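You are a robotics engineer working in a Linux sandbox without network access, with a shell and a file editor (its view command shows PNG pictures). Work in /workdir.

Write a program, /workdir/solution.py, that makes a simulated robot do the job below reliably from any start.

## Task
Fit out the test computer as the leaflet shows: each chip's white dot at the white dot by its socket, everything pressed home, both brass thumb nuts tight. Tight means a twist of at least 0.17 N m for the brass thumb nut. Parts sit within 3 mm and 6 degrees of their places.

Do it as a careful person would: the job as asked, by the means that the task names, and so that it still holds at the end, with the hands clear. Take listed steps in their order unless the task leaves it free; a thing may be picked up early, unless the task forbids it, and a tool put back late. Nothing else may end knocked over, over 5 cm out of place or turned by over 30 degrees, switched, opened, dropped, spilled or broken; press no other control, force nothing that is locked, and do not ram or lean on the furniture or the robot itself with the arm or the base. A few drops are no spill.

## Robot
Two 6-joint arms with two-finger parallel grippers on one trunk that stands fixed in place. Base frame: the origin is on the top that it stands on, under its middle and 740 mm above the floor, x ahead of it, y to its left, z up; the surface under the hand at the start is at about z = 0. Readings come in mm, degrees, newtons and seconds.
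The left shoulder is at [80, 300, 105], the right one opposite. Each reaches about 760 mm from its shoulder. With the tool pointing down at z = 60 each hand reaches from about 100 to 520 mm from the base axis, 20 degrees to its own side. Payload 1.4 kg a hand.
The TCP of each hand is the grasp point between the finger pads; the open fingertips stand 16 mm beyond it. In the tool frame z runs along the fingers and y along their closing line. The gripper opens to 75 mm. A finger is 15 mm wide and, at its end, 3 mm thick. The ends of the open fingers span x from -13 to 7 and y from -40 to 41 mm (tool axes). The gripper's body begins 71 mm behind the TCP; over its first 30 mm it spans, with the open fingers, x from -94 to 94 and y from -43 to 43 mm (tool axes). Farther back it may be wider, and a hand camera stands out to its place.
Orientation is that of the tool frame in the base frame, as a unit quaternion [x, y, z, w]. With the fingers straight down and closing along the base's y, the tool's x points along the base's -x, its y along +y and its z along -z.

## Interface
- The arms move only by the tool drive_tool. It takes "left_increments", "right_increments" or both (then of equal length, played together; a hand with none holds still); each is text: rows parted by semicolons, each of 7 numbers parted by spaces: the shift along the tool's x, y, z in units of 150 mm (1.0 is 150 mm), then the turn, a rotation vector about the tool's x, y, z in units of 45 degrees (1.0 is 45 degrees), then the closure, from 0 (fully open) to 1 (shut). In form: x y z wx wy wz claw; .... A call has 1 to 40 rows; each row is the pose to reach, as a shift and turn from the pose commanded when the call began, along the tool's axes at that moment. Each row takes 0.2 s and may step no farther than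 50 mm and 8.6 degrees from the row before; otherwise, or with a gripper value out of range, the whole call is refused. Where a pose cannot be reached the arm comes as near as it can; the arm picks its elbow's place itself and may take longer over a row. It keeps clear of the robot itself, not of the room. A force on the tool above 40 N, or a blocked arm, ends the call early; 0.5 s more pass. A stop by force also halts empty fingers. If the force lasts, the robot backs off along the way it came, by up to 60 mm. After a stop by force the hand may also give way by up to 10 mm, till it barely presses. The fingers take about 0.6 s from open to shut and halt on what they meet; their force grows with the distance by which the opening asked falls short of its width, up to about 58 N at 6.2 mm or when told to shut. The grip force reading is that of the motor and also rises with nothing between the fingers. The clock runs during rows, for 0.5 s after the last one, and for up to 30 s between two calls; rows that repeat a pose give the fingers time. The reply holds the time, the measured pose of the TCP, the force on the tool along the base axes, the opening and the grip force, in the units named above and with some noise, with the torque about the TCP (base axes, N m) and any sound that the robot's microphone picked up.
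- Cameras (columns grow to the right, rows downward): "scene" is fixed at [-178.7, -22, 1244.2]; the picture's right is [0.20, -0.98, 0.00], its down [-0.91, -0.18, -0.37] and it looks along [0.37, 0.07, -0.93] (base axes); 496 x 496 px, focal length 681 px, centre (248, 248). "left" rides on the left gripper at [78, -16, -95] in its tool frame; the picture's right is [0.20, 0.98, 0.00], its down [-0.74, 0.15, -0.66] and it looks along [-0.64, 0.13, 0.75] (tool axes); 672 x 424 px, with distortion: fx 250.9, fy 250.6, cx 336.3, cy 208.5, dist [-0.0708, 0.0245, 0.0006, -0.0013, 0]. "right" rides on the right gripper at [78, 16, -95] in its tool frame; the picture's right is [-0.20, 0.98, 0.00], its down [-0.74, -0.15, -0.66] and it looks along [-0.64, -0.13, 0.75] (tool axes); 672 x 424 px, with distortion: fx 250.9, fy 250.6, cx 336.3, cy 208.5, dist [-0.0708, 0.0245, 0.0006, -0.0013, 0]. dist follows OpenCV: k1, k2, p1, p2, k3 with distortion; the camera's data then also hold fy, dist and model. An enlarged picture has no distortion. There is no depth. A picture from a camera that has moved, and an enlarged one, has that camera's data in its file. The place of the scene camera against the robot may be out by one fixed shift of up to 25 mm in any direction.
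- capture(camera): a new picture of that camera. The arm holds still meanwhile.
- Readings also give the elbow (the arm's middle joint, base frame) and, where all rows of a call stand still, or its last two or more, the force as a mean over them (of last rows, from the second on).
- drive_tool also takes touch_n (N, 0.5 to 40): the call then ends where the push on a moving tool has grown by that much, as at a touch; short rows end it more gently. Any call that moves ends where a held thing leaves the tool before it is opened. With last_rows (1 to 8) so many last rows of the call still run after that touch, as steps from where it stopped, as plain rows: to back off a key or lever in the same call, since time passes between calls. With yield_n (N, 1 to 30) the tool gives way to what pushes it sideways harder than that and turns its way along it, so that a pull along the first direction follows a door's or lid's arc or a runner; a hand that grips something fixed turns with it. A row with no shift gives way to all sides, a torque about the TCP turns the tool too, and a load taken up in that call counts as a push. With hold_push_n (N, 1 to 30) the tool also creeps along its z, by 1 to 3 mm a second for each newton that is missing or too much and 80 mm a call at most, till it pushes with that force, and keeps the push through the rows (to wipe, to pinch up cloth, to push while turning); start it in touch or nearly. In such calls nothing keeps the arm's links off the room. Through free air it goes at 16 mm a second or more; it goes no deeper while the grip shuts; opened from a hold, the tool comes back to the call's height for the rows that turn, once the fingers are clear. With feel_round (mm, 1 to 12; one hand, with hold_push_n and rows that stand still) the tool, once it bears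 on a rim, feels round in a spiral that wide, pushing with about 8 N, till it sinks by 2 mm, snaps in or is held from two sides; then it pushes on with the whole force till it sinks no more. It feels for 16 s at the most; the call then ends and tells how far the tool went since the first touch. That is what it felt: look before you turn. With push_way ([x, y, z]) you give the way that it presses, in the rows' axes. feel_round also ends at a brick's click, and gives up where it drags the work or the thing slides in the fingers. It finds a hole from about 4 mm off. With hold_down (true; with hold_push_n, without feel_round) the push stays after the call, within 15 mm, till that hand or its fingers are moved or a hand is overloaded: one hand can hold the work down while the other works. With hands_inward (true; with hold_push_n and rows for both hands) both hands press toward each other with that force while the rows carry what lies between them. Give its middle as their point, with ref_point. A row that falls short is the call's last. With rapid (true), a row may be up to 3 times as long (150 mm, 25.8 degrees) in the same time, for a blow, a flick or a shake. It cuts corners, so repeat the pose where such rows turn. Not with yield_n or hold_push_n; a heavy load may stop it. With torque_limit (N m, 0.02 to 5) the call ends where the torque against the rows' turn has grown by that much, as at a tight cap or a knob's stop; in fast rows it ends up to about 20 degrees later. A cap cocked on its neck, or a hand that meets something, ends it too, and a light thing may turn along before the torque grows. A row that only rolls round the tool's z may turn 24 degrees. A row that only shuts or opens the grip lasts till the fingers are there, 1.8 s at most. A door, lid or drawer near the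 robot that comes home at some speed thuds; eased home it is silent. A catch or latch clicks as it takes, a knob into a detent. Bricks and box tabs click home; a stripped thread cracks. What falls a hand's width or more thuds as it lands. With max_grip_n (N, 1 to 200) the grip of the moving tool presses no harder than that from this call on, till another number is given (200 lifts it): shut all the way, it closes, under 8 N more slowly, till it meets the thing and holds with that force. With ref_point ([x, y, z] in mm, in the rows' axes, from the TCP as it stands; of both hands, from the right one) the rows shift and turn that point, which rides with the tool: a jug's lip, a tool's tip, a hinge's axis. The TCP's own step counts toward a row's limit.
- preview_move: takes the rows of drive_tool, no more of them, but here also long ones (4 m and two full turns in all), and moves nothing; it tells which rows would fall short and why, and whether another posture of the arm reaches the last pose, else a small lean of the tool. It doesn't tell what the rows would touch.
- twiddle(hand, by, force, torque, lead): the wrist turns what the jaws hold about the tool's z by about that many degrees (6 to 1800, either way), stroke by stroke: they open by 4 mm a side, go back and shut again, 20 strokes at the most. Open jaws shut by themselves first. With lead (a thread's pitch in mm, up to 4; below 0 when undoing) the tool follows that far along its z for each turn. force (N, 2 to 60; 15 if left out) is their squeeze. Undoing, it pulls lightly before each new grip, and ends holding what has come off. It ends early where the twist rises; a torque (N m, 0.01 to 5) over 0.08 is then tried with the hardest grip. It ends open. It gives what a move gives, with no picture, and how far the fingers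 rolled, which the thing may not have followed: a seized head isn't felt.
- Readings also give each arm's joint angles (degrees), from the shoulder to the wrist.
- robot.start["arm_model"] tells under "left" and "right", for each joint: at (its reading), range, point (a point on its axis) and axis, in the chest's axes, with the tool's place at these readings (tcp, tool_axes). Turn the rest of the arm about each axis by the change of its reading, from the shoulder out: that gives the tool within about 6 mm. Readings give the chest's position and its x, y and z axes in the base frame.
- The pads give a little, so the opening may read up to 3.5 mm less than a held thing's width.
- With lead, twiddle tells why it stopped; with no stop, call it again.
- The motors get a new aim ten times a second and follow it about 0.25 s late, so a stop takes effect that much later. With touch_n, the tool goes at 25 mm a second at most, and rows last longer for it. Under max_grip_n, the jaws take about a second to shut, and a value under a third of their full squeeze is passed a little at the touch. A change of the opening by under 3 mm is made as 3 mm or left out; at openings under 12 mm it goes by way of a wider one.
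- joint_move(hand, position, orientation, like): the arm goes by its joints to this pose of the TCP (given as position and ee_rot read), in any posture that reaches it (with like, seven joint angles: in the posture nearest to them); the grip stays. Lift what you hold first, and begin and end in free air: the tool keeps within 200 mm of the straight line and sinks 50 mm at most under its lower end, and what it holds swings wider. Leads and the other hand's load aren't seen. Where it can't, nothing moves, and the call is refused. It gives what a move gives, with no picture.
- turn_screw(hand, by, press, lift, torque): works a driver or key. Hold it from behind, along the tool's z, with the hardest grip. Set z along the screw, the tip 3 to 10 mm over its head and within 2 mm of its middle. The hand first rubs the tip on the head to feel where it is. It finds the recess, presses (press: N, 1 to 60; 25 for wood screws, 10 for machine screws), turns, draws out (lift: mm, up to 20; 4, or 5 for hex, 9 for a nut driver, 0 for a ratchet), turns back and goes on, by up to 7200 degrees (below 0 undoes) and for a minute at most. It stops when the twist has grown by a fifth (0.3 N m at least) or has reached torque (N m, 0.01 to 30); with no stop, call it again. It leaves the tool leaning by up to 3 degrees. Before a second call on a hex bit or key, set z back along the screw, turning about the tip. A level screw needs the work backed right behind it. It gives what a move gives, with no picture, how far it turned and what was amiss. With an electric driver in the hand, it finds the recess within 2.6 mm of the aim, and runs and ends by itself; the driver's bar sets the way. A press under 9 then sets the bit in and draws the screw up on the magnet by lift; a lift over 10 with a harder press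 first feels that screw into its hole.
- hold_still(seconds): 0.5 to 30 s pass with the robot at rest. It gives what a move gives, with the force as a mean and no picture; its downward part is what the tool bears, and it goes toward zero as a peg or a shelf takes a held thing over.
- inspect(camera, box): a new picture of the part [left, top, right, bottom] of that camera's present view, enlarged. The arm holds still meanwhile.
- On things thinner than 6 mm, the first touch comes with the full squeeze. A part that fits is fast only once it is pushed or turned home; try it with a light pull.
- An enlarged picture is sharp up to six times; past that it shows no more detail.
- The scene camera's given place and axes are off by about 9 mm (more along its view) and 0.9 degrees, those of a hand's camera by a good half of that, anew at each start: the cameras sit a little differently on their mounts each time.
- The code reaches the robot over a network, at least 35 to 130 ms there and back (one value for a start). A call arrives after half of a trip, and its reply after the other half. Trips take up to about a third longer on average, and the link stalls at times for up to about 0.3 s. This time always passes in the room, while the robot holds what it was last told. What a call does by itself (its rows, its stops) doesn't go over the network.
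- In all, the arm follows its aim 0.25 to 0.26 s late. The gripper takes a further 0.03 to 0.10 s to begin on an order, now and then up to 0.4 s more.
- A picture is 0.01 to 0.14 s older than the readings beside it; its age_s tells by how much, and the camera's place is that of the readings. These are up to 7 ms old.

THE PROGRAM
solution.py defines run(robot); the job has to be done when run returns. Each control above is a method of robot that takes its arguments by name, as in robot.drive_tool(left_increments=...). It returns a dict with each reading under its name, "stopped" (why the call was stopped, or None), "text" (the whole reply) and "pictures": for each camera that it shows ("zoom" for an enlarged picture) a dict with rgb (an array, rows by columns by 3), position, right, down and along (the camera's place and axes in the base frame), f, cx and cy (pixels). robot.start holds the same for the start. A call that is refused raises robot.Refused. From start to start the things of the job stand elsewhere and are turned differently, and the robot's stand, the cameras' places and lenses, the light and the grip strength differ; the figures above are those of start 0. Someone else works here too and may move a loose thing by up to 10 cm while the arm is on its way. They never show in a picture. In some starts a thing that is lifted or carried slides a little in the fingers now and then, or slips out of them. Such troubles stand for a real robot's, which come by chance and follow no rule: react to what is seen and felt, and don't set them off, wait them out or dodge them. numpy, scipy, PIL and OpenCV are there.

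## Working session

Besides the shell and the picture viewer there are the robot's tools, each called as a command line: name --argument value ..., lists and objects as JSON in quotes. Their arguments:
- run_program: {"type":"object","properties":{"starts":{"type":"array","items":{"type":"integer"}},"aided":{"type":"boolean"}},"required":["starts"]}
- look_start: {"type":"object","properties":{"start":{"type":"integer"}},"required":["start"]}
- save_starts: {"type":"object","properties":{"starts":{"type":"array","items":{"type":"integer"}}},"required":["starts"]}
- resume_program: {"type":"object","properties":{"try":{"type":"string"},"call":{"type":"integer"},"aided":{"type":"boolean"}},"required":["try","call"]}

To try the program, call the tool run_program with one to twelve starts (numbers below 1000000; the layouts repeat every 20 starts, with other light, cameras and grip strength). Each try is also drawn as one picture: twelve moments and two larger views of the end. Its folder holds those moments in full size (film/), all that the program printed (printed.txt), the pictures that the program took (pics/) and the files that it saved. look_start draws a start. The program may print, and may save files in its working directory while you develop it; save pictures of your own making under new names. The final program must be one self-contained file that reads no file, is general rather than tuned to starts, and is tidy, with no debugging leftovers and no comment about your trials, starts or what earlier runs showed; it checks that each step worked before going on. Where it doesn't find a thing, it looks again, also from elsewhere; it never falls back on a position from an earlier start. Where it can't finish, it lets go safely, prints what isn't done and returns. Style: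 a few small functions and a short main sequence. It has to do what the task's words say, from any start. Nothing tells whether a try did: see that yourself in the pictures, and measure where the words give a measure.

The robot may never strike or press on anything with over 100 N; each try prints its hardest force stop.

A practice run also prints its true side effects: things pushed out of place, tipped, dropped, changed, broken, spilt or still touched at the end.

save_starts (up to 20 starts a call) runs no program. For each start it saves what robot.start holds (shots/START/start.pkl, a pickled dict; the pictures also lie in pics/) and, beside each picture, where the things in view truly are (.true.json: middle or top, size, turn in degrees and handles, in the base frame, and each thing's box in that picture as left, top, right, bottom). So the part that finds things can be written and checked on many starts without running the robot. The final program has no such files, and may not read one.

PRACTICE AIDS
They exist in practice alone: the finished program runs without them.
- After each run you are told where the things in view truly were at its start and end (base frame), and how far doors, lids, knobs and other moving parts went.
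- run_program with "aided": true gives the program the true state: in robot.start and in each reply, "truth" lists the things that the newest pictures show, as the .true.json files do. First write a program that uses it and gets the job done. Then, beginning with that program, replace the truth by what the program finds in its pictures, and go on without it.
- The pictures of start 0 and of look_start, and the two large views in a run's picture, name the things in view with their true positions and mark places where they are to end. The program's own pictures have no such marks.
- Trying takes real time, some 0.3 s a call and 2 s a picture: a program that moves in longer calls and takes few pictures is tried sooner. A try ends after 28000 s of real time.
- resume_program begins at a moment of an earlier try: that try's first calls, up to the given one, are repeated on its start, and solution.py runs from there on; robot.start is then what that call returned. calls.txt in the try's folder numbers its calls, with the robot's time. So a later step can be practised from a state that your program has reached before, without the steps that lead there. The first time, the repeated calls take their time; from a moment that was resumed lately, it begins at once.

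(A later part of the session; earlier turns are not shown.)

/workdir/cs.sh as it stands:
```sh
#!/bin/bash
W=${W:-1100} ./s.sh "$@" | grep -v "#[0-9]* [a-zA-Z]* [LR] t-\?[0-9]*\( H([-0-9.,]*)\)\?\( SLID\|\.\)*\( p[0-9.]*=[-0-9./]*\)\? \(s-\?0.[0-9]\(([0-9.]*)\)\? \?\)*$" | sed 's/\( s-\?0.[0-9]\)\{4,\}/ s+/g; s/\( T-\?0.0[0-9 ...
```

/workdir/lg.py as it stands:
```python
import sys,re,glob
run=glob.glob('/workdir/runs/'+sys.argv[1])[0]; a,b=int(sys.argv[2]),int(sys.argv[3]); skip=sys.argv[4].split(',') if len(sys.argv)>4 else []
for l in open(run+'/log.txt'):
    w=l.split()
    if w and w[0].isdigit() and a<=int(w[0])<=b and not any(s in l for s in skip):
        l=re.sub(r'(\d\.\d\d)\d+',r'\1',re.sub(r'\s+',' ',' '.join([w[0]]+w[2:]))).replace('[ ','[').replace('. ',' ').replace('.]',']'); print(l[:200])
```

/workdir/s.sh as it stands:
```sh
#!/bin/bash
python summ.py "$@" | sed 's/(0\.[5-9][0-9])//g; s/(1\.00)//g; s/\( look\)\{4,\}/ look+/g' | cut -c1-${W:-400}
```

run_program --starts '[256,276,296,316,336,261,281,270,272,274,275,271]' --aided true

```text
start 256: the program ran to its end; ended at 2512 s after 1211 calls; force stops 1, the hardest at 40 N; side effects: none; picture: runs/087_start256/film.png
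truly, at the start (base frame, mm): card clamp bar middle [477.0, 44.0, 4.0], turned 1.0 degrees; processor chip middle [233.0, 204.0, 16.0], turned -86.0 degrees; video chip middle [320.0, 251.0, 16.0], turned 94.0 degrees; test rom chip middle [228.0, 278.0, 16.0], turned 94.0 degrees; test rom chip middle [273.0, 274.0, 16.0], turned -86.0 degrees; clock chip middle [278.0, 206.0, 18.0], turned -86.0 degrees; heat sink middle [384.0, 363.0, 6.0], turned -144.0 degrees; blade fuse middle [482.0, -5.0, 11.0], turned 159.0 degrees; blade fuse middle [447.0, 106.0, 3.0], turned 5.0 degrees; memory module middle [166.0, -205.0, 20.0], turned -85.0 degrees; memory module middle [194.0, -202.0, 20.0], turned -85.0 degrees; memory module middle [222.0, -200.0, 20.0], turned -85.0 degrees; memory module middle [250.0, -197.0, 20.0], turned -85.0 degrees; blue plug-in card middle [319.0, -191.0, 41.0], turned -85.0 degrees; yellow plug-in card middle [353.0, -187.0, 41.0], turned -85.0 degrees; red plug-in card middle [285.0, -194.0, 41.0], turned -85.0 degrees
truly, at the end (base frame, mm): card clamp bar middle [362.0, 85.0, 90.0], turned -90.0 degrees; processor chip middle [277.0, 118.0, 20.0], turned -90.0 degrees; video chip middle [277.0, 46.0, 20.0], turned -90.0 degrees; test rom chip middle [277.0, -67.0, 20.0], turned -90.0 degrees; test rom chip middle [277.0, -16.0, 20.0], turned -90.0 degrees; clock chip middle [237.0, 122.0, 22.0], turned -90.0 degrees; heat sink middle [277.0, 46.0, 29.0], turned 90.0 degrees; blade fuse middle [239.0, 14.0, 27.0], turned 90.0 degrees; blade fuse middle [239.0, 56.0, 27.0], turned 90.0 degrees; memory module middle [328.0, -38.0, 29.0], turned -90.0 degrees; memory module middle [352.0, -38.0, 29.0], turned -90.0 degrees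; memory module middle [376.0, -38.0, 29.0], turned -90.0 degrees; memory module middle [400.0, -37.0, 29.0], turned -90.0 degrees; blue plug-in card middle [334.0, 85.0, 52.0], turned -90.0 degrees; yellow plug-in card middle [360.0, 85.0, 52.0], turned -90.0 degrees; red plug-in card middle [386.0, 85.0, 52.0], turned -90.0 degrees
steps done 18
calls 1211 robot s 2512 real 2028 (in calls 1443) cpu 213

start 276: the program ran to its end; ended at 2551 s after 1223 calls; force stops 0; side effects: none; picture: runs/087_start276/film.png
truly, at the start (base frame, mm): card clamp bar middle [477.0, 44.0, 4.0], turned 1.0 degrees; processor chip middle [233.0, 204.0, 16.0], turned -86.0 degrees; video chip middle [320.0, 251.0, 16.0], turned 94.0 degrees; test rom chip middle [228.0, 278.0, 16.0], turned 94.0 degrees; test rom chip middle [273.0, 274.0, 16.0], turned -86.0 degrees; clock chip middle [278.0, 206.0, 18.0], turned -86.0 degrees; heat sink middle [384.0, 363.0, 6.0], turned -144.0 degrees; blade fuse middle [482.0, -5.0, 11.0], turned 159.0 degrees; blade fuse middle [447.0, 106.0, 3.0], turned 5.0 degrees; memory module middle [166.0, -205.0, 20.0], turned -85.0 degrees; memory module middle [194.0, -202.0, 20.0], turned -85.0 degrees; memory module middle [222.0, -200.0, 20.0], turned -85.0 degrees; memory module middle [250.0, -197.0, 20.0], turned -85.0 degrees; blue plug-in card middle [319.0, -191.0, 41.0], turned -85.0 degrees; yellow plug-in card middle [353.0, -187.0, 41.0], turned -85.0 degrees; red plug-in card middle [285.0, -194.0, 41.0], turned -85.0 degrees
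truly, at the end (base frame, mm): card clamp bar middle [361.0, 85.0, 90.0], turned 90.0 degrees; processor chip middle [277.0, 118.0, 20.0], turned -90.0 degrees; video chip middle [277.0, 46.0, 20.0], turned -90.0 degrees; test rom chip middle [277.0, -67.0, 20.0], turned -90.0 degrees; test rom chip middle [277.0, -16.0, 20.0], turned -90.0 degrees; clock chip middle [237.0, 122.0, 23.0], turned -90.0 degrees; heat sink middle [277.0, 46.0, 29.0], turned 90.0 degrees; blade fuse middle [239.0, 14.0, 27.0], turned 90.0 degrees; blade fuse middle [239.0, 56.0, 27.0], turned 90.0 degrees; memory module middle [328.0, -38.0, 29.0], turned -90.0 degrees; memory module middle [352.0, -37.0, 29.0], turned -90.0 degrees; memory module middle [376.0, -38.0, 29.0], turned -90.0 degrees; memory module middle [400.0, -37.0, 29.0], turned -90.0 degrees; blue plug-in card middle [334.0, 85.0, 52.0], turned -90.0 degrees; yellow plug-in card middle [360.0, 85.0, 52.0], turned -90.0 degrees; red plug-in card middle [386.0, 85.0, 52.0], turned -90.0 degrees
steps done 18
calls 1223 robot s 2551 real 2104 (in calls 1449) cpu 233

start 296: the program ran to its end; ended at 2486 s after 1203 calls; force stops 0; side effects: none; picture: runs/087_start296/film.png
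truly, at the start (base frame, mm): card clamp bar middle [477.0, 44.0, 4.0], turned 1.0 degrees; processor chip middle [233.0, 204.0, 16.0], turned -86.0 degrees; video chip middle [320.0, 251.0, 16.0], turned 94.0 degrees; test rom chip middle [228.0, 278.0, 16.0], turned 94.0 degrees; test rom chip middle [273.0, 274.0, 16.0], turned -86.0 degrees; clock chip middle [278.0, 206.0, 18.0], turned -86.0 degrees; heat sink middle [384.0, 363.0, 6.0], turned -144.0 degrees; blade fuse middle [482.0, -5.0, 11.0], turned 159.0 degrees; blade fuse middle [447.0, 106.0, 3.0], turned 5.0 degrees; memory module middle [166.0, -205.0, 20.0], turned -85.0 degrees; memory module middle [194.0, -202.0, 20.0], turned -85.0 degrees; memory module middle [222.0, -200.0, 20.0], turned -85.0 degrees; memory module middle [250.0, -197.0, 20.0], turned -85.0 degrees; blue plug-in card middle [319.0, -191.0, 41.0], turned -85.0 degrees; yellow plug-in card middle [353.0, -187.0, 41.0], turned -85.0 degrees; red plug-in card middle [285.0, -194.0, 41.0], turned -85.0 degrees
truly, at the end (base frame, mm): card clamp bar middle [361.0, 86.0, 90.0], turned 90.0 degrees; processor chip middle [277.0, 118.0, 20.0], turned -90.0 degrees; video chip middle [277.0, 46.0, 20.0], turned -90.0 degrees; test rom chip middle [277.0, -67.0, 20.0], turned -90.0 degrees; test rom chip middle [277.0, -16.0, 20.0], turned -90.0 degrees; clock chip middle [237.0, 122.0, 23.0], turned -89.0 degrees; heat sink middle [277.0, 46.0, 29.0], turned 90.0 degrees; blade fuse middle [239.0, 14.0, 27.0], turned -90.0 degrees; blade fuse middle [239.0, 56.0, 27.0], turned 90.0 degrees; memory module middle [328.0, -38.0, 29.0], turned -90.0 degrees; memory module middle [352.0, -37.0, 29.0], turned -90.0 degrees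; memory module middle [376.0, -37.0, 29.0], turned -90.0 degrees; memory module middle [400.0, -37.0, 29.0], turned -90.0 degrees; blue plug-in card middle [334.0, 85.0, 52.0], turned -90.0 degrees; yellow plug-in card middle [360.0, 85.0, 52.0], turned -90.0 degrees; red plug-in card middle [386.0, 86.0, 52.0], turned -90.0 degrees
steps done 18
calls 1203 robot s 2486 real 1963 (in calls 1435) cpu 187

start 316: the program ran to its end; ended at 2345 s after 1139 calls; force stops 0; side effects: none; picture: runs/087_start316/film.png
truly, at the start (base frame, mm): card clamp bar middle [477.0, 44.0, 4.0], turned 1.0 degrees; processor chip middle [233.0, 204.0, 16.0], turned -86.0 degrees; video chip middle [320.0, 251.0, 16.0], turned 94.0 degrees; test rom chip middle [228.0, 278.0, 16.0], turned 94.0 degrees; test rom chip middle [273.0, 274.0, 16.0], turned -86.0 degrees; clock chip middle [278.0, 206.0, 18.0], turned -86.0 degrees; heat sink middle [384.0, 363.0, 6.0], turned -144.0 degrees; blade fuse middle [482.0, -5.0, 11.0], turned 159.0 degrees; blade fuse middle [447.0, 106.0, 3.0], turned 5.0 degrees; memory module middle [166.0, -205.0, 20.0], turned -85.0 degrees; memory module middle [194.0, -202.0, 20.0], turned -85.0 degrees; memory module middle [222.0, -200.0, 20.0], turned -85.0 degrees; memory module middle [250.0, -197.0, 20.0], turned -85.0 degrees; blue plug-in card middle [319.0, -191.0, 41.0], turned -85.0 degrees; yellow plug-in card middle [353.0, -187.0, 41.0], turned -85.0 degrees; red plug-in card middle [285.0, -194.0, 41.0], turned -85.0 degrees
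truly, at the end (base frame, mm): card clamp bar middle [362.0, 86.0, 90.0], turned 90.0 degrees; processor chip middle [277.0, 119.0, 20.0], turned -90.0 degrees; video chip middle [277.0, 47.0, 20.0], turned -90.0 degrees; test rom chip middle [278.0, -66.0, 20.0], turned -89.0 degrees; test rom chip middle [277.0, -15.0, 20.0], turned -90.0 degrees; clock chip middle [237.0, 122.0, 23.0], turned -90.0 degrees; heat sink middle [277.0, 47.0, 29.0], turned 90.0 degrees; blade fuse middle [239.0, 14.0, 27.0], turned -90.0 degrees; blade fuse middle [239.0, 56.0, 27.0], turned 90.0 degrees; memory module middle [328.0, -37.0, 29.0], turned -90.0 degrees; memory module middle [352.0, -37.0, 29.0], turned -90.0 degrees; memory module middle [376.0, -37.0, 29.0], turned -90.0 degrees; memory module middle [400.0, -37.0, 29.0], turned -90.0 degrees; blue plug-in card middle [334.0, 86.0, 52.0], turned -90.0 degrees; yellow plug-in card middle [360.0, 86.0, 52.0], turned -90.0 degrees; red plug-in card middle [386.0, 86.0, 52.0], turned -90.0 degrees
steps done 18
calls 1139 robot s 2344 real 1887 (in calls 1385) cpu 172

start 336: the program ran to its end; ended at 2571 s after 1249 calls; force stops 0; side effects: none; picture: runs/087_start336/film.png
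truly, at the start (base frame, mm): card clamp bar middle [477.0, 44.0, 4.0], turned 1.0 degrees; processor chip middle [233.0, 204.0, 16.0], turned -86.0 degrees; video chip middle [320.0, 251.0, 16.0], turned 94.0 degrees; test rom chip middle [228.0, 278.0, 16.0], turned 94.0 degrees; test rom chip middle [273.0, 274.0, 16.0], turned -86.0 degrees; clock chip middle [278.0, 206.0, 18.0], turned -86.0 degrees; heat sink middle [384.0, 363.0, 6.0], turned -144.0 degrees; blade fuse middle [482.0, -5.0, 11.0], turned 159.0 degrees; blade fuse middle [447.0, 106.0, 3.0], turned 5.0 degrees; memory module middle [166.0, -205.0, 20.0], turned -85.0 degrees; memory module middle [194.0, -202.0, 20.0], turned -85.0 degrees; memory module middle [222.0, -200.0, 20.0], turned -85.0 degrees; memory module middle [250.0, -197.0, 20.0], turned -85.0 degrees; blue plug-in card middle [319.0, -191.0, 41.0], turned -85.0 degrees; yellow plug-in card middle [353.0, -187.0, 41.0], turned -85.0 degrees; red plug-in card middle [285.0, -194.0, 41.0], turned -85.0 degrees
truly, at the end (base frame, mm): card clamp bar middle [362.0, 86.0, 90.0], turned 90.0 degrees; processor chip middle [277.0, 118.0, 20.0], turned -90.0 degrees; video chip middle [277.0, 46.0, 20.0], turned -90.0 degrees; test rom chip middle [278.0, -67.0, 20.0], turned -90.0 degrees; test rom chip middle [277.0, -16.0, 20.0], turned -90.0 degrees; clock chip middle [237.0, 122.0, 23.0], turned -89.0 degrees; heat sink middle [277.0, 46.0, 29.0], turned 90.0 degrees; blade fuse middle [239.0, 14.0, 27.0], turned -90.0 degrees; blade fuse middle [239.0, 56.0, 27.0], turned 90.0 degrees; memory module middle [328.0, -37.0, 29.0], turned -90.0 degrees; memory module middle [352.0, -37.0, 29.0], turned -90.0 degrees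; memory module middle [376.0, -37.0, 29.0], turned -90.0 degrees; memory module middle [400.0, -37.0, 29.0], turned -90.0 degrees; blue plug-in card middle [334.0, 86.0, 52.0], turned -90.0 degrees; yellow plug-in card middle [360.0, 86.0, 52.0], turned -90.0 degrees; red plug-in card middle [386.0, 86.0, 52.0], turned -90.0 degrees
steps done 18
calls 1249 robot s 2570 real 2144 (in calls 1472) cpu 248

start 261: the program ran to its end; ended at 2215 s after 1068 calls; force stops 1, the hardest at 40 N; side effects: none; picture: runs/087_start261/film.png
truly, at the start (base frame, mm): card clamp bar middle [478.0, 422.0, 4.0], turned 16.0 degrees; processor chip middle [226.0, 520.0, 16.0], turned -89.0 degrees; video chip middle [315.0, 562.0, 16.0], turned 91.0 degrees; test rom chip middle [225.0, 594.0, 16.0], turned 91.0 degrees; test rom chip middle [270.0, 588.0, 16.0], turned -89.0 degrees; clock chip middle [271.0, 520.0, 18.0], turned -89.0 degrees; heat sink middle [453.0, 664.0, 6.0], turned -21.0 degrees; blade fuse middle [290.0, 693.0, 3.0], turned 10.0 degrees; blade fuse middle [359.0, 486.0, 6.0], turned 92.0 degrees; memory module middle [157.0, 103.0, 20.0], turned -97.0 degrees; memory module middle [185.0, 100.0, 20.0], turned -97.0 degrees; memory module middle [212.0, 97.0, 20.0], turned -97.0 degrees; memory module middle [240.0, 94.0, 20.0], turned -97.0 degrees; blue plug-in card middle [309.0, 86.0, 41.0], turned -97.0 degrees; yellow plug-in card middle [343.0, 82.0, 41.0], turned -97.0 degrees; red plug-in card middle [276.0, 90.0, 41.0], turned -97.0 degrees
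truly, at the end (base frame, mm): card clamp bar middle [361.0, 385.0, 90.0], turned -90.0 degrees; processor chip middle [277.0, 418.0, 20.0], turned -90.0 degrees; video chip middle [277.0, 346.0, 20.0], turned -90.0 degrees; test rom chip middle [277.0, 284.0, 20.0], turned -90.0 degrees; test rom chip middle [277.0, 233.0, 20.0], turned -90.0 degrees; clock chip middle [237.0, 422.0, 23.0], turned -90.0 degrees; heat sink middle [277.0, 346.0, 29.0], turned -90.0 degrees; blade fuse middle [239.0, 314.0, 27.0], turned 90.0 degrees; blade fuse middle [239.0, 356.0, 27.0], turned -90.0 degrees; memory module middle [328.0, 263.0, 29.0], turned -90.0 degrees; memory module middle [376.0, 263.0, 29.0], turned -90.0 degrees; memory module middle [400.0, 263.0, 29.0], turned -90.0 degrees; memory module middle [352.0, 263.0, 29.0], turned -90.0 degrees; blue plug-in card middle [334.0, 385.0, 52.0], turned -90.0 degrees; yellow plug-in card middle [360.0, 385.0, 52.0], turned -90.0 degrees; red plug-in card middle [386.0, 385.0, 52.0], turned -90.0 degrees
steps done 18
calls 1068 robot s 2215 real 1796 (in calls 1268) cpu 175

start 281: the program ran to its end; ended at 2326 s after 1127 calls; force stops 0; side effects: none; picture: runs/087_start281/film.png
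truly, at the start (base frame, mm): card clamp bar middle [478.0, 422.0, 4.0], turned 16.0 degrees; processor chip middle [226.0, 520.0, 16.0], turned -89.0 degrees; video chip middle [315.0, 562.0, 16.0], turned 91.0 degrees; test rom chip middle [225.0, 594.0, 16.0], turned 91.0 degrees; test rom chip middle [270.0, 588.0, 16.0], turned -89.0 degrees; clock chip middle [271.0, 520.0, 18.0], turned -89.0 degrees; heat sink middle [453.0, 664.0, 6.0], turned -21.0 degrees; blade fuse middle [290.0, 693.0, 3.0], turned 10.0 degrees; blade fuse middle [359.0, 486.0, 6.0], turned 92.0 degrees; memory module middle [157.0, 103.0, 20.0], turned -97.0 degrees; memory module middle [185.0, 100.0, 20.0], turned -97.0 degrees; memory module middle [212.0, 97.0, 20.0], turned -97.0 degrees; memory module middle [240.0, 94.0, 20.0], turned -97.0 degrees; blue plug-in card middle [309.0, 86.0, 41.0], turned -97.0 degrees; yellow plug-in card middle [343.0, 82.0, 41.0], turned -97.0 degrees; red plug-in card middle [276.0, 90.0, 41.0], turned -97.0 degrees
truly, at the end (base frame, mm): card clamp bar middle [362.0, 385.0, 90.0], turned 90.0 degrees; processor chip middle [277.0, 418.0, 20.0], turned -90.0 degrees; video chip middle [277.0, 346.0, 20.0], turned -90.0 degrees; test rom chip middle [277.0, 284.0, 20.0], turned -90.0 degrees; test rom chip middle [277.0, 233.0, 20.0], turned -90.0 degrees; clock chip middle [237.0, 422.0, 23.0], turned -91.0 degrees; heat sink middle [277.0, 346.0, 29.0], turned -90.0 degrees; blade fuse middle [239.0, 314.0, 27.0], turned 90.0 degrees; blade fuse middle [239.0, 356.0, 27.0], turned 90.0 degrees; memory module middle [352.0, 262.0, 29.0], turned -90.0 degrees; memory module middle [376.0, 262.0, 29.0], turned -90.0 degrees; memory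 module middle [400.0, 262.0, 29.0], turned -90.0 degrees; memory module middle [328.0, 262.0, 29.0], turned -90.0 degrees; blue plug-in card middle [334.0, 385.0, 52.0], turned -90.0 degrees; yellow plug-in card middle [360.0, 385.0, 52.0], turned -90.0 degrees; red plug-in card middle [386.0, 385.0, 52.0], turned -90.0 degrees
steps done 18
calls 1127 robot s 2326 real 1868 (in calls 1302) cpu 184

start 270: the program ran to its end; ended at 2574 s after 1239 calls; force stops 0; side effects: none; picture: runs/087_start270/film.png
truly, at the start (base frame, mm): card clamp bar middle [467.0, 375.0, 4.0], turned 6.0 degrees; processor chip middle [123.0, 545.0, 16.0], turned -96.0 degrees; video chip middle [217.0, 575.0, 16.0], turned 84.0 degrees; test rom chip middle [131.0, 618.0, 16.0], turned 84.0 degrees; test rom chip middle [175.0, 606.0, 16.0], turned -96.0 degrees; clock chip middle [168.0, 539.0, 18.0], turned -96.0 degrees; heat sink middle [132.0, 379.0, 6.0], turned 172.0 degrees; blade fuse middle [134.0, 691.0, 3.0], turned -45.0 degrees; blade fuse middle [227.0, 492.0, 4.0], turned -166.0 degrees; memory module middle [181.0, 64.0, 20.0], turned -86.0 degrees; memory module middle [209.0, 66.0, 20.0], turned -86.0 degrees; memory module middle [237.0, 68.0, 20.0], turned -86.0 degrees; memory module middle [265.0, 71.0, 20.0], turned -86.0 degrees; blue plug-in card middle [334.0, 76.0, 41.0], turned -86.0 degrees; yellow plug-in card middle [368.0, 78.0, 41.0], turned -86.0 degrees; red plug-in card middle [301.0, 73.0, 41.0], turned -86.0 degrees
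truly, at the end (base frame, mm): card clamp bar middle [361.0, 385.0, 90.0], turned -90.0 degrees; processor chip middle [277.0, 418.0, 20.0], turned -90.0 degrees; video chip middle [277.0, 346.0, 20.0], turned -90.0 degrees; test rom chip middle [277.0, 233.0, 21.0], turned -90.0 degrees; test rom chip middle [277.0, 284.0, 20.0], turned -90.0 degrees; clock chip middle [237.0, 422.0, 23.0], turned -90.0 degrees; heat sink middle [277.0, 346.0, 29.0], turned -90.0 degrees; blade fuse middle [239.0, 314.0, 27.0], turned 90.0 degrees; blade fuse middle [239.0, 356.0, 27.0], turned 90.0 degrees; memory module middle [352.0, 262.0, 29.0], turned -90.0 degrees; blue plug-in card middle [334.0, 385.0, 52.0], turned -90.0 degrees; yellow plug-in card middle [360.0, 385.0, 52.0], turned -90.0 degrees; red plug-in card middle [386.0, 385.0, 52.0], turned -90.0 degrees; brass thumb nut middle [312.0, 385.0, 101.0], turned 72.0 degrees; brass thumb nut middle [410.0, 385.0, 101.0], turned 42.0 degrees; test computer board middle [315.0, 330.0, 51.0], turned -90.0 degrees
steps done 18
calls 1239 robot s 2574 real 2012 (in calls 1419) cpu 210

start 272: the program ran to its end; ended at 2241 s after 1045 calls; force stops 0; side effects: none; picture: runs/087_start272/film.png
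truly, at the start (base frame, mm): card clamp bar middle [469.0, 103.0, 4.0], turned 22.0 degrees; processor chip middle [257.0, 223.0, 16.0], turned -89.0 degrees; video chip middle [346.0, 266.0, 16.0], turned 91.0 degrees; test rom chip middle [255.0, 297.0, 16.0], turned 91.0 degrees; test rom chip middle [300.0, 291.0, 16.0], turned -89.0 degrees; clock chip middle [302.0, 223.0, 18.0], turned -89.0 degrees; heat sink middle [365.0, 380.0, 6.0], turned -166.0 degrees; blade fuse middle [395.0, 259.0, 9.0], turned 137.0 degrees; blade fuse middle [296.0, 362.0, 3.0], turned 15.0 degrees; memory module middle [228.0, -255.0, 20.0], turned -83.0 degrees; memory module middle [256.0, -251.0, 20.0], turned -83.0 degrees; memory module middle [284.0, -248.0, 20.0], turned -83.0 degrees; memory module middle [311.0, -245.0, 20.0], turned -83.0 degrees; blue plug-in card middle [381.0, -236.0, 41.0], turned -83.0 degrees; yellow plug-in card middle [414.0, -232.0, 41.0], turned -83.0 degrees; red plug-in card middle [347.0, -240.0, 41.0], turned -83.0 degrees
truly, at the end (base frame, mm): card clamp bar middle [361.0, 85.0, 90.0], turned 90.0 degrees; processor chip middle [277.0, 118.0, 20.0], turned -90.0 degrees; video chip middle [277.0, 46.0, 20.0], turned -90.0 degrees; test rom chip middle [277.0, -67.0, 20.0], turned -89.0 degrees; test rom chip middle [277.0, -16.0, 20.0], turned -90.0 degrees; clock chip middle [237.0, 122.0, 23.0], turned -90.0 degrees; heat sink middle [277.0, 46.0, 29.0], turned 90.0 degrees; blade fuse middle [239.0, 14.0, 27.0], turned -90.0 degrees; blade fuse middle [239.0, 56.0, 27.0], turned 90.0 degrees; memory module middle [328.0, -38.0, 29.0], turned -90.0 degrees; memory module middle [352.0, -38.0, 29.0], turned -90.0 degrees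; memory module middle [376.0, -37.0, 29.0], turned -90.0 degrees; memory module middle [400.0, -38.0, 29.0], turned -90.0 degrees; blue plug-in card middle [334.0, 85.0, 52.0], turned -90.0 degrees; yellow plug-in card middle [360.0, 85.0, 52.0], turned -90.0 degrees; red plug-in card middle [386.0, 85.0, 52.0], turned -90.0 degrees
steps done 18
calls 1045 robot s 2240 real 1778 (in calls 1286) cpu 166

start 274: the program ran to its end; ended at 2140 s after 1046 calls; force stops 0; side effects: none; picture: runs/087_start274/film.png
truly, at the start (base frame, mm): card clamp bar middle [453.0, 345.0, 4.0], turned 1.0 degrees; processor chip middle [180.0, 481.0, 16.0], turned -83.0 degrees; video chip middle [264.0, 532.0, 16.0], turned 97.0 degrees; test rom chip middle [171.0, 554.0, 16.0], turned 97.0 degrees; test rom chip middle [217.0, 553.0, 16.0], turned -83.0 degrees; clock chip middle [246.0, 465.0, 12.0], turned 102.0 degrees; heat sink middle [471.0, 219.0, 6.0], turned -169.0 degrees; blade fuse middle [479.0, 481.0, 3.0], turned 45.0 degrees; blade fuse middle [352.0, 514.0, 9.0], turned -11.0 degrees; memory module middle [121.0, 72.0, 20.0], turned -111.0 degrees; memory module middle [147.0, 62.0, 20.0], turned -111.0 degrees; memory module middle [173.0, 52.0, 20.0], turned -111.0 degrees; memory module middle [199.0, 42.0, 20.0], turned -111.0 degrees; blue plug-in card middle [264.0, 18.0, 41.0], turned -111.0 degrees; yellow plug-in card middle [296.0, 6.0, 41.0], turned -111.0 degrees; red plug-in card middle [232.0, 30.0, 41.0], turned -111.0 degrees
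truly, at the end (base frame, mm): card clamp bar middle [361.0, 336.0, 90.0], turned -90.0 degrees; processor chip middle [277.0, 368.0, 20.0], turned -89.0 degrees; video chip middle [277.0, 296.0, 20.0], turned -90.0 degrees; test rom chip middle [277.0, 234.0, 20.0], turned -90.0 degrees; test rom chip middle [277.0, 183.0, 20.0], turned -90.0 degrees; clock chip middle [237.0, 372.0, 23.0], turned -90.0 degrees; heat sink middle [277.0, 296.0, 29.0], turned 90.0 degrees; blade fuse middle [239.0, 264.0, 27.0], turned 90.0 degrees; blade fuse middle [239.0, 306.0, 27.0], turned 90.0 degrees; memory module middle [328.0, 212.0, 29.0], turned -90.0 degrees; memory module middle [400.0, 212.0, 29.0], turned -90.0 degrees; memory module middle [376.0, 212.0, 29.0], turned -90.0 degrees; memory module middle [352.0, 212.0, 29.0], turned -90.0 degrees; blue plug-in card middle [334.0, 335.0, 52.0], turned -90.0 degrees; yellow plug-in card middle [360.0, 335.0, 52.0], turned -90.0 degrees; red plug-in card middle [386.0, 335.0, 52.0], turned -90.0 degrees
steps done 18
calls 1046 robot s 2140 real 1784 (in calls 1264) cpu 179

start 275: the program ran to its end; ended at 2524 s after 1181 calls; force stops 0; side effects: none; picture: runs/087_start275/film.png
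truly, at the start (base frame, mm): card clamp bar middle [151.0, 489.0, 4.0], turned -139.0 degrees; processor chip middle [245.0, 593.0, 16.0], turned -106.0 degrees; video chip middle [343.0, 607.0, 16.0], turned 74.0 degrees; test rom chip middle [265.0, 664.0, 16.0], turned 74.0 degrees; test rom chip middle [307.0, 645.0, 16.0], turned -106.0 degrees; clock chip middle [288.0, 580.0, 18.0], turned -106.0 degrees; heat sink middle [137.0, 336.0, 6.0], turned 92.0 degrees; blade fuse middle [474.0, 453.0, 3.0], turned 146.0 degrees; blade fuse middle [415.0, 595.0, 9.0], turned 28.0 degrees; memory module middle [108.0, 87.0, 20.0], turned -95.0 degrees; memory module middle [136.0, 85.0, 20.0], turned -95.0 degrees; memory module middle [163.0, 82.0, 20.0], turned -95.0 degrees; memory module middle [191.0, 80.0, 20.0], turned -95.0 degrees; blue plug-in card middle [261.0, 74.0, 41.0], turned -95.0 degrees; yellow plug-in card middle [295.0, 71.0, 41.0], turned -95.0 degrees; red plug-in card middle [227.0, 77.0, 41.0], turned -95.0 degrees
truly, at the end (base frame, mm): card clamp bar middle [362.0, 385.0, 90.0], turned 90.0 degrees; processor chip middle [277.0, 418.0, 20.0], turned -90.0 degrees; video chip middle [277.0, 346.0, 20.0], turned -90.0 degrees; test rom chip middle [277.0, 284.0, 20.0], turned -90.0 degrees; clock chip middle [237.0, 422.0, 23.0], turned -90.0 degrees; heat sink middle [277.0, 346.0, 29.0], turned -91.0 degrees; blade fuse middle [239.0, 314.0, 27.0], turned -90.0 degrees; blade fuse middle [239.0, 356.0, 27.0], turned 90.0 degrees; blue plug-in card middle [334.0, 385.0, 52.0], turned -90.0 degrees; yellow plug-in card middle [360.0, 385.0, 52.0], turned -90.0 degrees; red plug-in card middle [386.0, 385.0, 52.0], turned -90.0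 degrees; brass thumb nut middle [312.0, 385.0, 101.0], turned 128.0 degrees; brass thumb nut middle [410.0, 385.0, 101.0], turned 9.0 degrees; test computer board middle [315.0, 330.0, 51.0], turned -90.0 degrees; arcade stick case middle [295.0, -400.0, 29.0], turned -90.0 degrees; lever unit middle [440.0, -295.0, 41.0], turned -82.0 degrees
steps done 18
calls 1181 robot s 2524 real 1992 (in calls 1406) cpu 206

start 271: the program ran to its end; ended at 2244 s after 1070 calls; force stops 0; side effects: none; picture: runs/087_start271/film.png
truly, at the start (base frame, mm): card clamp bar middle [83.0, 100.0, 4.0], turned 127.0 degrees; processor chip middle [172.0, 376.0, 16.0], turned -83.0 degrees; video chip middle [257.0, 427.0, 16.0], turned 97.0 degrees; test rom chip middle [164.0, 449.0, 16.0], turned 97.0 degrees; test rom chip middle [209.0, 448.0, 16.0], turned -83.0 degrees; clock chip middle [217.0, 380.0, 18.0], turned -83.0 degrees; heat sink middle [413.0, 299.0, 6.0], turned -165.0 degrees; blade fuse middle [-23.0, 412.0, 3.0], turned -52.0 degrees; blade fuse middle [126.0, 233.0, 3.0], turned 89.0 degrees; memory module middle [167.0, -54.0, 20.0], turned -108.0 degrees; memory module middle [194.0, -63.0, 20.0], turned -108.0 degrees; memory module middle [221.0, -71.0, 20.0], turned -108.0 degrees; memory module middle [247.0, -80.0, 20.0], turned -108.0 degrees; blue plug-in card middle [314.0, -101.0, 41.0], turned -108.0 degrees; yellow plug-in card middle [346.0, -111.0, 41.0], turned -108.0 degrees; red plug-in card middle [281.0, -91.0, 41.0], turned -108.0 degrees
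truly, at the end (base frame, mm): card clamp bar middle [311.0, 235.0, 90.0], turned -90.0 degrees; processor chip middle [227.0, 268.0, 20.0], turned -90.0 degrees; test rom chip middle [227.0, 83.0, 20.0], turned -90.0 degrees; clock chip middle [187.0, 272.0, 23.0], turned -90.0 degrees; heat sink middle [227.0, 196.0, 29.0], turned 90.0 degrees; blade fuse middle [189.0, 164.0, 27.0], turned -90.0 degrees; blade fuse middle [189.0, 206.0, 27.0], turned 90.0 degrees; memory module middle [350.0, 112.0, 29.0], turned -90.0 degrees; memory module middle [326.0, 112.0, 29.0], turned -90.0 degrees; memory module middle [278.0, 112.0, 29.0], turned -90.0 degrees; memory module middle [302.0, 112.0, 29.0], turned -90.0 degrees; blue plug-in card middle [284.0, 235.0, 52.0], turned -90.0 degrees; yellow plug-in card middle [310.0, 235.0, 52.0], turned -90.0 degrees; red plug-in card middle [336.0, 235.0, 52.0], turned -90.0 degrees; brass thumb nut middle [360.0, 235.0, 101.0], turned 148.0 degrees; brass thumb nut middle [262.0, 235.0, 101.0], turned -12.0 degrees
steps done 18
calls 1070 robot s 2244 real 1815 (in calls 1254) cpu 194
```

```bash
cd /workdir; W=330 ./cs.sh '087_*' | grep "==\|!!\|stopped" | cut -c1-330; for r in 256 276 296 316 336; do echo "== $r"; python lg.py 087_start$r 0 5000 2>/dev/null | grep "clamp bar\|MOVE fuse\|TROUBLE\|dragged\|CONFIRMED fuse\|STEP 7 \|TOPPLE" | grep -v "score \|sight" | cut -c1-130 | awk '/STEP 7/{print; exit} {print}' | head -24; done
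```

```text
== 087_start256
351 #6 fuse R(relay) t-30 !!@364 Lost('the clamp bar is not where it was') look+ L(DRAG) t0 look+ L(DRAG) t25 look+ L(relay) t-0 D(-2.8,-2.1) D(-0.0,0.1) L t-0 D(2.9,2.7) D(0.1,0.1) H(-0.4,-0.4,4.5) stood-82 H(-0.5,-0.7,1.1) stood-23 H(0.0,-0.1,-0.1).. p20=0.3/5.7 s0.6
724 #12 red L t-38 H(-1.2,1.8,-0.5)..... <stopped in row 23 (left hand):@766> p26=-0.9/6.5 s-0.1
== 087_start261
754 #14 blue L t-0 H(-1.4,-0.2,-0.5)... <stopped in row 13 (left hand):@784> p26=0.8/5.9 s0.2
== 087_start270
140 #1 video L t-0.. s3.2 !!@169 Trouble('the video chip is not home') L t-0.... s-0.1
494 #6 fuse L(relay) t-38 !!@497 Lost('the fuse is not where it was') look look L(DRAG) t0 look look look L(relay) t-30 D(1.8,3.2) D(0.5,0.4) L t-0 D(1.8,1.6) D(0.4,-0.4) H(-0.2,-0.0,1.8) stood-89 H(-1.2,0.1,-0.0) stood-29 H(1.1,-0.9,-0.1) stood0 H(-0.2,0.0,-0.7).... p20=0.1/5.4 s0.2
== 087_start271
581 #10 memor L t-0 !!@590 Lost('the memory module is not where it was') look look L t-0 H(-0.1,0.2,-0.5)... p22=0.1/4.5 s0.1
== 087_start272
248 #5 fuse L t15 !!@253 Lost('the fuse is not where it was') look look L(relay) t27 D(1.4,0.5) R t-0 D(2.0,1.1) H(0.2,-0.6,2.7) stood-70 H(-0.1,-0.6,-1.1) stood-9 H(0.6,-0.2,4.0)... p20=0.4/5.6 s-0.1
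342 #6 fuse L(relay) t-38 !!@354 Lost('the fuse is not where it was') look look L t-0 H(2.1,-1.8,2.8) stood-75 H(-1.5,-0.7,-8.3) stood-23 H(-1.4,-0.1,-5.1) stood-5 H(0.1,-0.1,0.2).. p20=-0.0/5.3 s0.1
== 087_start274
648 #13 yello !!@648 Trouble('no yellow card is in sight') look L t-0 H(-0.5,-0.1,-0.3)... p26=0.8/6.2 s0.3
== 087_start275
139 #1 video L t-0.. s3.2 s3.3 !!@182 Trouble('the video chip is not home') L t-0.. s-0.1
531 #7 heat L(relay) t30 <None@539> !!@541 Trouble('the fingers do not get round the heat sink') L(DRAG) t15 look look L(DRAG) t15 look look L(DRAG) t0 look look L(DRAG) t0 look look L t30 D(1.1,0.4). SLID... s-0.5
== 087_start276
355 #6 fuse R(relay) t-38 !!@371 Lost('the clamp bar is not where it was') look look look R(DRAG) t-0 look+ R(DRAG) t19 look+ R(relay) t-20 D(-2.0,-1.7) D(0.2,-0.6) L t-0 D(1.9,1.0) H(-0.2,-0.3,4.5) stood-92 H(1.1,-1.9,6.7) stood-39 H(1.5,-0.7,1.1) stood-1 H(0.2,0.2,2.9).. p20=0.1/5.4 s-0.1
564 #7 heat L t-15... s1.5 s1.6 !!@595 Trouble('the heat sink is not home') L t-0... s-0.5
924 #16 thumb L t-30 !!@927 Lost('the thumb nut is not where it was') look look L t-46 D(-0.7,-0.7) H(-2.9,3.4,-3.7) SLID.. p-4=5.9 strokeleft..17 s6.1 s5.6 s5.2 s5.0 s4.7 s4.3 s3.9 s3.7 s3.4 s3.1 s2.7 s2.4 s2.2 s1.7 s1.4 s1.1 s0.6 T0+ s0.3 T0+ T0.18 T0.25 s0.3 T0.16
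== 087_start281
829 #15 clamp L t-0 !!@832 Lost('the clamp bar is not where it was') look look L t-0 H(-0.2,0.1,-0.3)..... p3.0=0.6/0.5 s0.4
== 087_start296
353 #6 fuse R(relay) t-30 !!@370 Lost('the clamp bar is not where it was') look+ R(DRAG) t2 look+ R(relay) t-30 D(-1.7,-0.7) L t-0 D(1.9,1.2) H(-0.3,-0.2,-1.7) stood-89 H(-0.1,0.3,-3.0) stood-32 H(-0.5,-0.1,-4.0) stood-4 H(-0.2,0.2,-0.2).. p20=0.5/5.4 s0.0
== 087_start316
== 087_start336
133 #0 proce L t24 !!@147 Lost('the board, tray or rack is not where it was') look L t27.. s-0.0
404 #6 fuse R(relay) t-38 !!@413 Lost('the fuse is not where it was') look look R(DRAG) t25 look+ R t-10 D(-1.8,-1.4) D(-0.2,0.0) H(0.5,0.0,-0.4) stood-68 H(0.2,0.4,-2.1) stood-10 H(-0.0,0.1,-0.4)... p20=0.6/6.0 s0.0
527 #7 heat L(relay) t-30 !!@533 Lost('the heat sink is not where it was') look look L t-30 D(-0.8,-0.4).... s1.7 s1.6 s1.6 !!@584 Trouble('the heat sink is not home') L t-10... s-0.7
== 256
67 FOUND clamp bar loose [483.05 38.43 0.1 0.07 -0.32 -90.47]
82 CONFIRMED fuse False [490.86 -4.47 7.98 -0.45 0.23 -111.13]
85 CONFIRMED clamp bar True [485.26 36.49 0.38 -0.3 -0.5 -90.48]
86 CONFIRMED fuse True [456.89 90.4 -0.28 0.38 -0.11 92.54]
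260 MOVE fuse left False grip 12.41 [456.89 90.4 -0.28 0.38 -0.11 92.54] [-330.26 -129.86] tilt 14.99 [7.5 0 17.05]
275 MOVE fuse right True grip 6.49 [126.63 -39.46 0 0 0 30 ] [120.73 93.82] tilt -1.40e-14 [1 0 16.3]
351 MOVE fuse right False grip 10.67 [490.86 -4.47 7.98 -0.45 0.23 -111.13] [-328.6 -0.63] tilt -29.99 [8.24 -0 17.66]
362 fit#235 stays clamp bar 0.15 n=588 [3.2 -2.2 1.1 0.1 0 0.6] 0.9s
364 TROUBLE Lost('the clamp bar is not where it was')
381 FOUND clamp bar loose [493.63 38.57 0.08 -0.19 -0.08 -102.89]
384 CONFIRMED clamp bar True [494.21 39.63 -0.16 0.05 0.09 -102.58]
384 MOVE fuse left False DRAG 7.15 [495.07 -6.69 7.86 -0.44 0.03 -111.6 ] [-6.08 34.47] tilt 0.34 [8.92 -3.21 20.55]
392 dragged [1.06 -9.93 0.07 -1.22 -0.3 -0.81] [1.9 -2.1 4.2] [([471.0, 23.0, 10.0], [7.0, 13.0], 160.0, 90), ([239.0, 56.0, 26.0]
403 FOUND clamp bar loose [492.16 47.1 -0.08 0.06 -0.17 -102.43]
411 CONFIRMED clamp bar True [492.06 47.31 0.05 0.07 0.13 -102.42]
412 CONFIRMED fuse False [473.16 33.05 4.13 17.59 -33.1 -99.46]
412 MOVE fuse left False DRAG 6.59 [473.16 33.05 4.13 17.59 -33.1 -99.46] [-12.16 68.94] tilt 25.14 [6.77 8.12 18.63]
422 dragged [1.51 -5.34 -3.17 -0.26 0.01 -0.09] [2.3 -1.2 2.5] [([447.0, 83.0, 3.0], [0.0, 5.0], 168.0, 90), ([239.0, 56.0, 26.0],
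432 FOUND clamp bar loose [491.85 52.19 -0.05 -0.03 -0 -102.73]
435 CONFIRMED fuse True [452.45 92.81 -0.2 0.05 -0.1 -103.58]
442 CONFIRMED clamp bar True [492.89 52.52 0.07 0.13 0.12 -102.71]
442 MOVE fuse left False grip 10.46 [452.45 92.81 -0.2 0.05 -0.1 -103.58] [-325.82 -132.27] tilt -1.40e-14 [-0.68 2.4 16.3 ]
464 MOVE fuse left True grip 5.11 [126.63 -39.46 0 0 0 90 ] [119.96 51.82] tilt -1.40e-14 [-1 0 16.3]
526 STEP 7 heat sink
== 276
67 FOUND clamp bar loose [485.94 38.18 -0.05 0.05 -0.15 -90.51]
80 CONFIRMED fuse False [493.88 -4.96 4.42 -9.57 -0.64 -113.17]
91 CONFIRMED clamp bar True [486.47 39.11 0.13 0.02 -0.38 -90.18]
92 CONFIRMED fuse True [458.09 92.89 -0.17 0.12 0.07 94.32]
266 MOVE fuse left False grip 11.72 [458.09 92.89 -0.17 0.12 0.07 94.32] [-330.06 -132.45] tilt 19.99 [8.03 0 17.05]
281 MOVE fuse left True grip 5.64 [128.03 -39.56 0 0 0 30 ] [120.7 93.85] tilt -1.40e-14 [-1 0 16.3]
355 MOVE fuse right False grip 16.42 [493.88 -4.96 4.42 -9.57 -0.64 -113.17] [-330.24 -0.23] tilt -38.00 [10.44 0.58 17.22]
369 fit#239 stays clamp bar 0.34 n=314 [1.5 -2.8 -2.2 0.4 0.1 -1 ] 0.8s
371 TROUBLE Lost('the clamp bar is not where it was')
385 FOUND clamp bar loose [486.02 38.34 -0.06 -0.01 -0.28 -90.63]
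389 CONFIRMED clamp bar True [485.73 38.17 -0.12 -0.14 -0.04 -90.48]
390 CONFIRMED fuse False [490.56 -8.2 7.57 -0.27 0.09 -91.37]
390 MOVE fuse right False DRAG 7.03 [490.56 -8.2 7.57 -0.27 0.09 -91.37] [-35 0] tilt -0.08 [11.2 -1.43 20.56]
400 dragged [-1.97 -7.95 -13.03 -1.96 1.47 -0.25] [1.9 1.1 1.6] [([461.0, -10.0, 7.0], [0.0, 14.0], -172.0, 90), ([239.0, 56.0, 26
417 FOUND clamp bar loose [482.52 44.81 -0.11 0.1 -0.29 -87.23]
421 CONFIRMED clamp bar True [482.86 44.95 -0.21 -0.02 -0.09 -87.08]
422 CONFIRMED fuse False [470.51 -6.07 2.21 26.83 -22.36 -82.06]
422 MOVE fuse right False DRAG 6.11 [470.51 -6.07 2.21 26.83 -22.36 -82.06] [-17.5 30.31] tilt 18.65 [10.62 6.98 19.12]
434 dragged [3.03 -8.61 -3.43 -1.27 0.21 -0.62] [3.1 -0.6 4.2] [([446.0, 11.0, 3.0], [0.0, 5.0], -164.0, 90), ([239.0, 56.0, 26.0]
448 FOUND clamp bar loose [483.21 48.01 0.09 0.22 -0.35 -86.71]
463 CONFIRMED clamp bar True [483.66 48.55 -0.13 -0.04 -0.05 -86.58]
464 CONFIRMED fuse True [444.89 13.91 -0.02 -0.29 0.09 -74.86]
464 MOVE fuse right False grip 12.50 [444.89 13.91 -0.02 -0.29 0.09 -74.86] [-281.24 -19.11] tilt -20.00 [8.29 -1.15 17.73]
486 MOVE fuse left True grip 4.69 [163.65 -5.19 0 0 0 60 ] [84.33 17.49] tilt -1.40e-14 [-1 0 16.3]
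== 296
67 FOUND clamp bar loose [484.33 37.76 -0.02 0.01 -0.15 -90.57]
76 CONFIRMED clamp bar True [484.44 38.01 -0.19 0.23 -0.17 -90.43]
77 CONFIRMED fuse False [491.83 -3.88 7.01 -6.38 -3.51 -112.77]
85 CONFIRMED fuse True [456.4 92.52 -0.15 0.61 0.06 93.16]
265 MOVE fuse left False grip 11.69 [456.4 92.52 -0.15 0.61 0.06 93.16] [-329.34 -132.26] tilt 19.99 [8.03 0 17.05]
281 MOVE fuse left True grip 5.64 [127.06 -39.74 0 0 0 30 ] [120.7 93.85] tilt -1.40e-14 [-1 0 16.3]
353 MOVE fuse right False grip 11.59 [491.83 -3.88 7.01 -6.38 -3.51 -112.77] [-329.15 -1.5 ] tilt -29.99 [8.24 -0 17.66]
368 fit#241 stays clamp bar 0.14 n=629 [1.5 -1.3 0.3 0 0.1 0.3] 0.9s
370 TROUBLE Lost('the clamp bar is not where it was')
387 FOUND clamp bar loose [492.9 37.17 -0.1 0.17 -0.12 -109.69]
392 CONFIRMED clamp bar True [491.9 36.24 -0.13 0.06 0.08 -109.82]
392 MOVE fuse right False DRAG 7.06 [490.42 -5.71 7.03 -6.69 -3.24 -111.45] [-32.89 -11.97] tilt 1.78 [13.18 -0.54 20.12]
401 dragged [5.28 -0.71 -1.64 -0.15 -0.71 -0.58] [3.2 1.5 2.5] [([448.0, -16.0, 11.0], [7.0, 14.0], 157.0, 86), ([239.0, 56.0, 26.
420 FOUND clamp bar loose [478.57 32.99 0.04 0.38 -0.13 -109.94]
424 CONFIRMED clamp bar True [479.08 32.86 -0.06 0.06 -0.02 -110.16]
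425 CONFIRMED fuse True [448.96 -24.15 -0.04 -0.09 -0.06 -110.11]
425 MOVE fuse right False grip 14.43 [448.96 -24.15 -0.04 -0.09 -0.06 -110.11] [-286.28 18.77] tilt -29.99 [8.24 -0 17.66]
442 MOVE fuse left True grip 4.24 [162.68 -5.38 0 -0 -0 -90 ] [84.33 17.49] tilt -1.40e-14 [1 0 16.3]
516 STEP 7 heat sink
== 316
64 FOUND clamp bar loose [484.41 36.85 0.15 0.02 -0.37 -90.69]
77 CONFIRMED clamp bar True [484.55 36.05 0.01 0.35 -0.29 -90.83]
79 CONFIRMED fuse False [491.78 -5.82 7.64 -0.41 -0.08 -111.82]
89 CONFIRMED fuse True [456.78 91.35 -0.13 0.09 -0.01 94.3 ]
264 MOVE fuse left False grip 12.07 [456.78 91.35 -0.13 0.09 -0.01 94.3 ] [-329.61 -131.35] tilt 23.99 [8.47 0 16.95]
279 MOVE fuse left True grip 5.64 [127.17 -40 0 0 0 30 ] [120.9 93.59] tilt -1.40e-14 [-1 0 16.3]
359 MOVE fuse right False grip 10.66 [491.78 -5.82 7.64 -0.41 -0.08 -111.82] [-328.91 0.11] tilt -29.99 [8.24 -0 17.66]
373 fit#231 stays clamp bar 0.77 n=641 [0.4 -1.2 1.5 0.8 -0.2 0.3] 0.1s
378 MOVE fuse left True grip 4.10 [162.87 -5.71 0 -0 -0 -150 ] [84.36 17.31] tilt -1.40e-14 [1 0 16.3]
458 STEP 7 heat sink
== 336
66 FOUND clamp bar loose [485.41 38.18 -0.24 0.12 -0.08 -90.53]
78 CONFIRMED clamp bar True [485.18 38.93 -0.11 -0.04 0.09 -90.36]
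80 CONFIRMED fuse False [493.16 -5.01 3.91 -8.3 -1.74 -112.94]
81 CONFIRMED fuse True [456.93 92.3 -0.19 -0.04 -0 94.51]
147 TROUBLE Lost('the board, tray or rack is not where it was')
318 MOVE fuse left False grip 14.00 [456.93 92.3 -0.19 -0.04 -0 94.51] [-329.71 -131.03] tilt 23.99 [8.47 0 16.95]
339 MOVE fuse right True grip 6.50 [127.21 -38.73 0 0 0 30 ] [120.93 93.55] tilt -1.40e-14 [1 0 16.3]
404 MOVE fuse right False grip 16.03 [493.16 -5.01 3.91 -8.3 -1.74 -112.94] [-330.24 0.55] tilt -38.00 [10.44 0.58 17.22]
413 TROUBLE Lost('the fuse is not where it was')
426 CONFIRMED fuse False [482.66 -26.47 3.68 28.23 -8.43 -1.6 ]
426 MOVE fuse right False DRAG 7.55 [482.66 -26.47 3.68 28.23 -8.43 -1.6 ] [-35 0] tilt 24.54 [7.26 7.72 18.9 ]
436 dragged [3.32 -0.62 -4.13 -0.11 0.02 0.01] [2.5 1.9 3.4] [([455.0, -25.0, 3.0], [0.0, 5.0], -77.0, 90), ([239.0, 56.0, 26.0], 
452 FOUND clamp bar loose [479.82 40.33 -0.16 0.11 -0.24 -93.82]
460 CONFIRMED clamp bar True [479.93 40.65 -0.03 0.04 -0.02 -93.81]
461 CONFIRMED fuse True [443.43 -37.26 -0.1 0.03 -0.06 13.25]
461 MOVE fuse right True grip 9.03 [443.43 -37.26 -0.1 0.03 -0.06 13.25] [-196.14 50.08] tilt -10.00 [-0.02 0 17.27]
527 STEP 7 heat sink
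```

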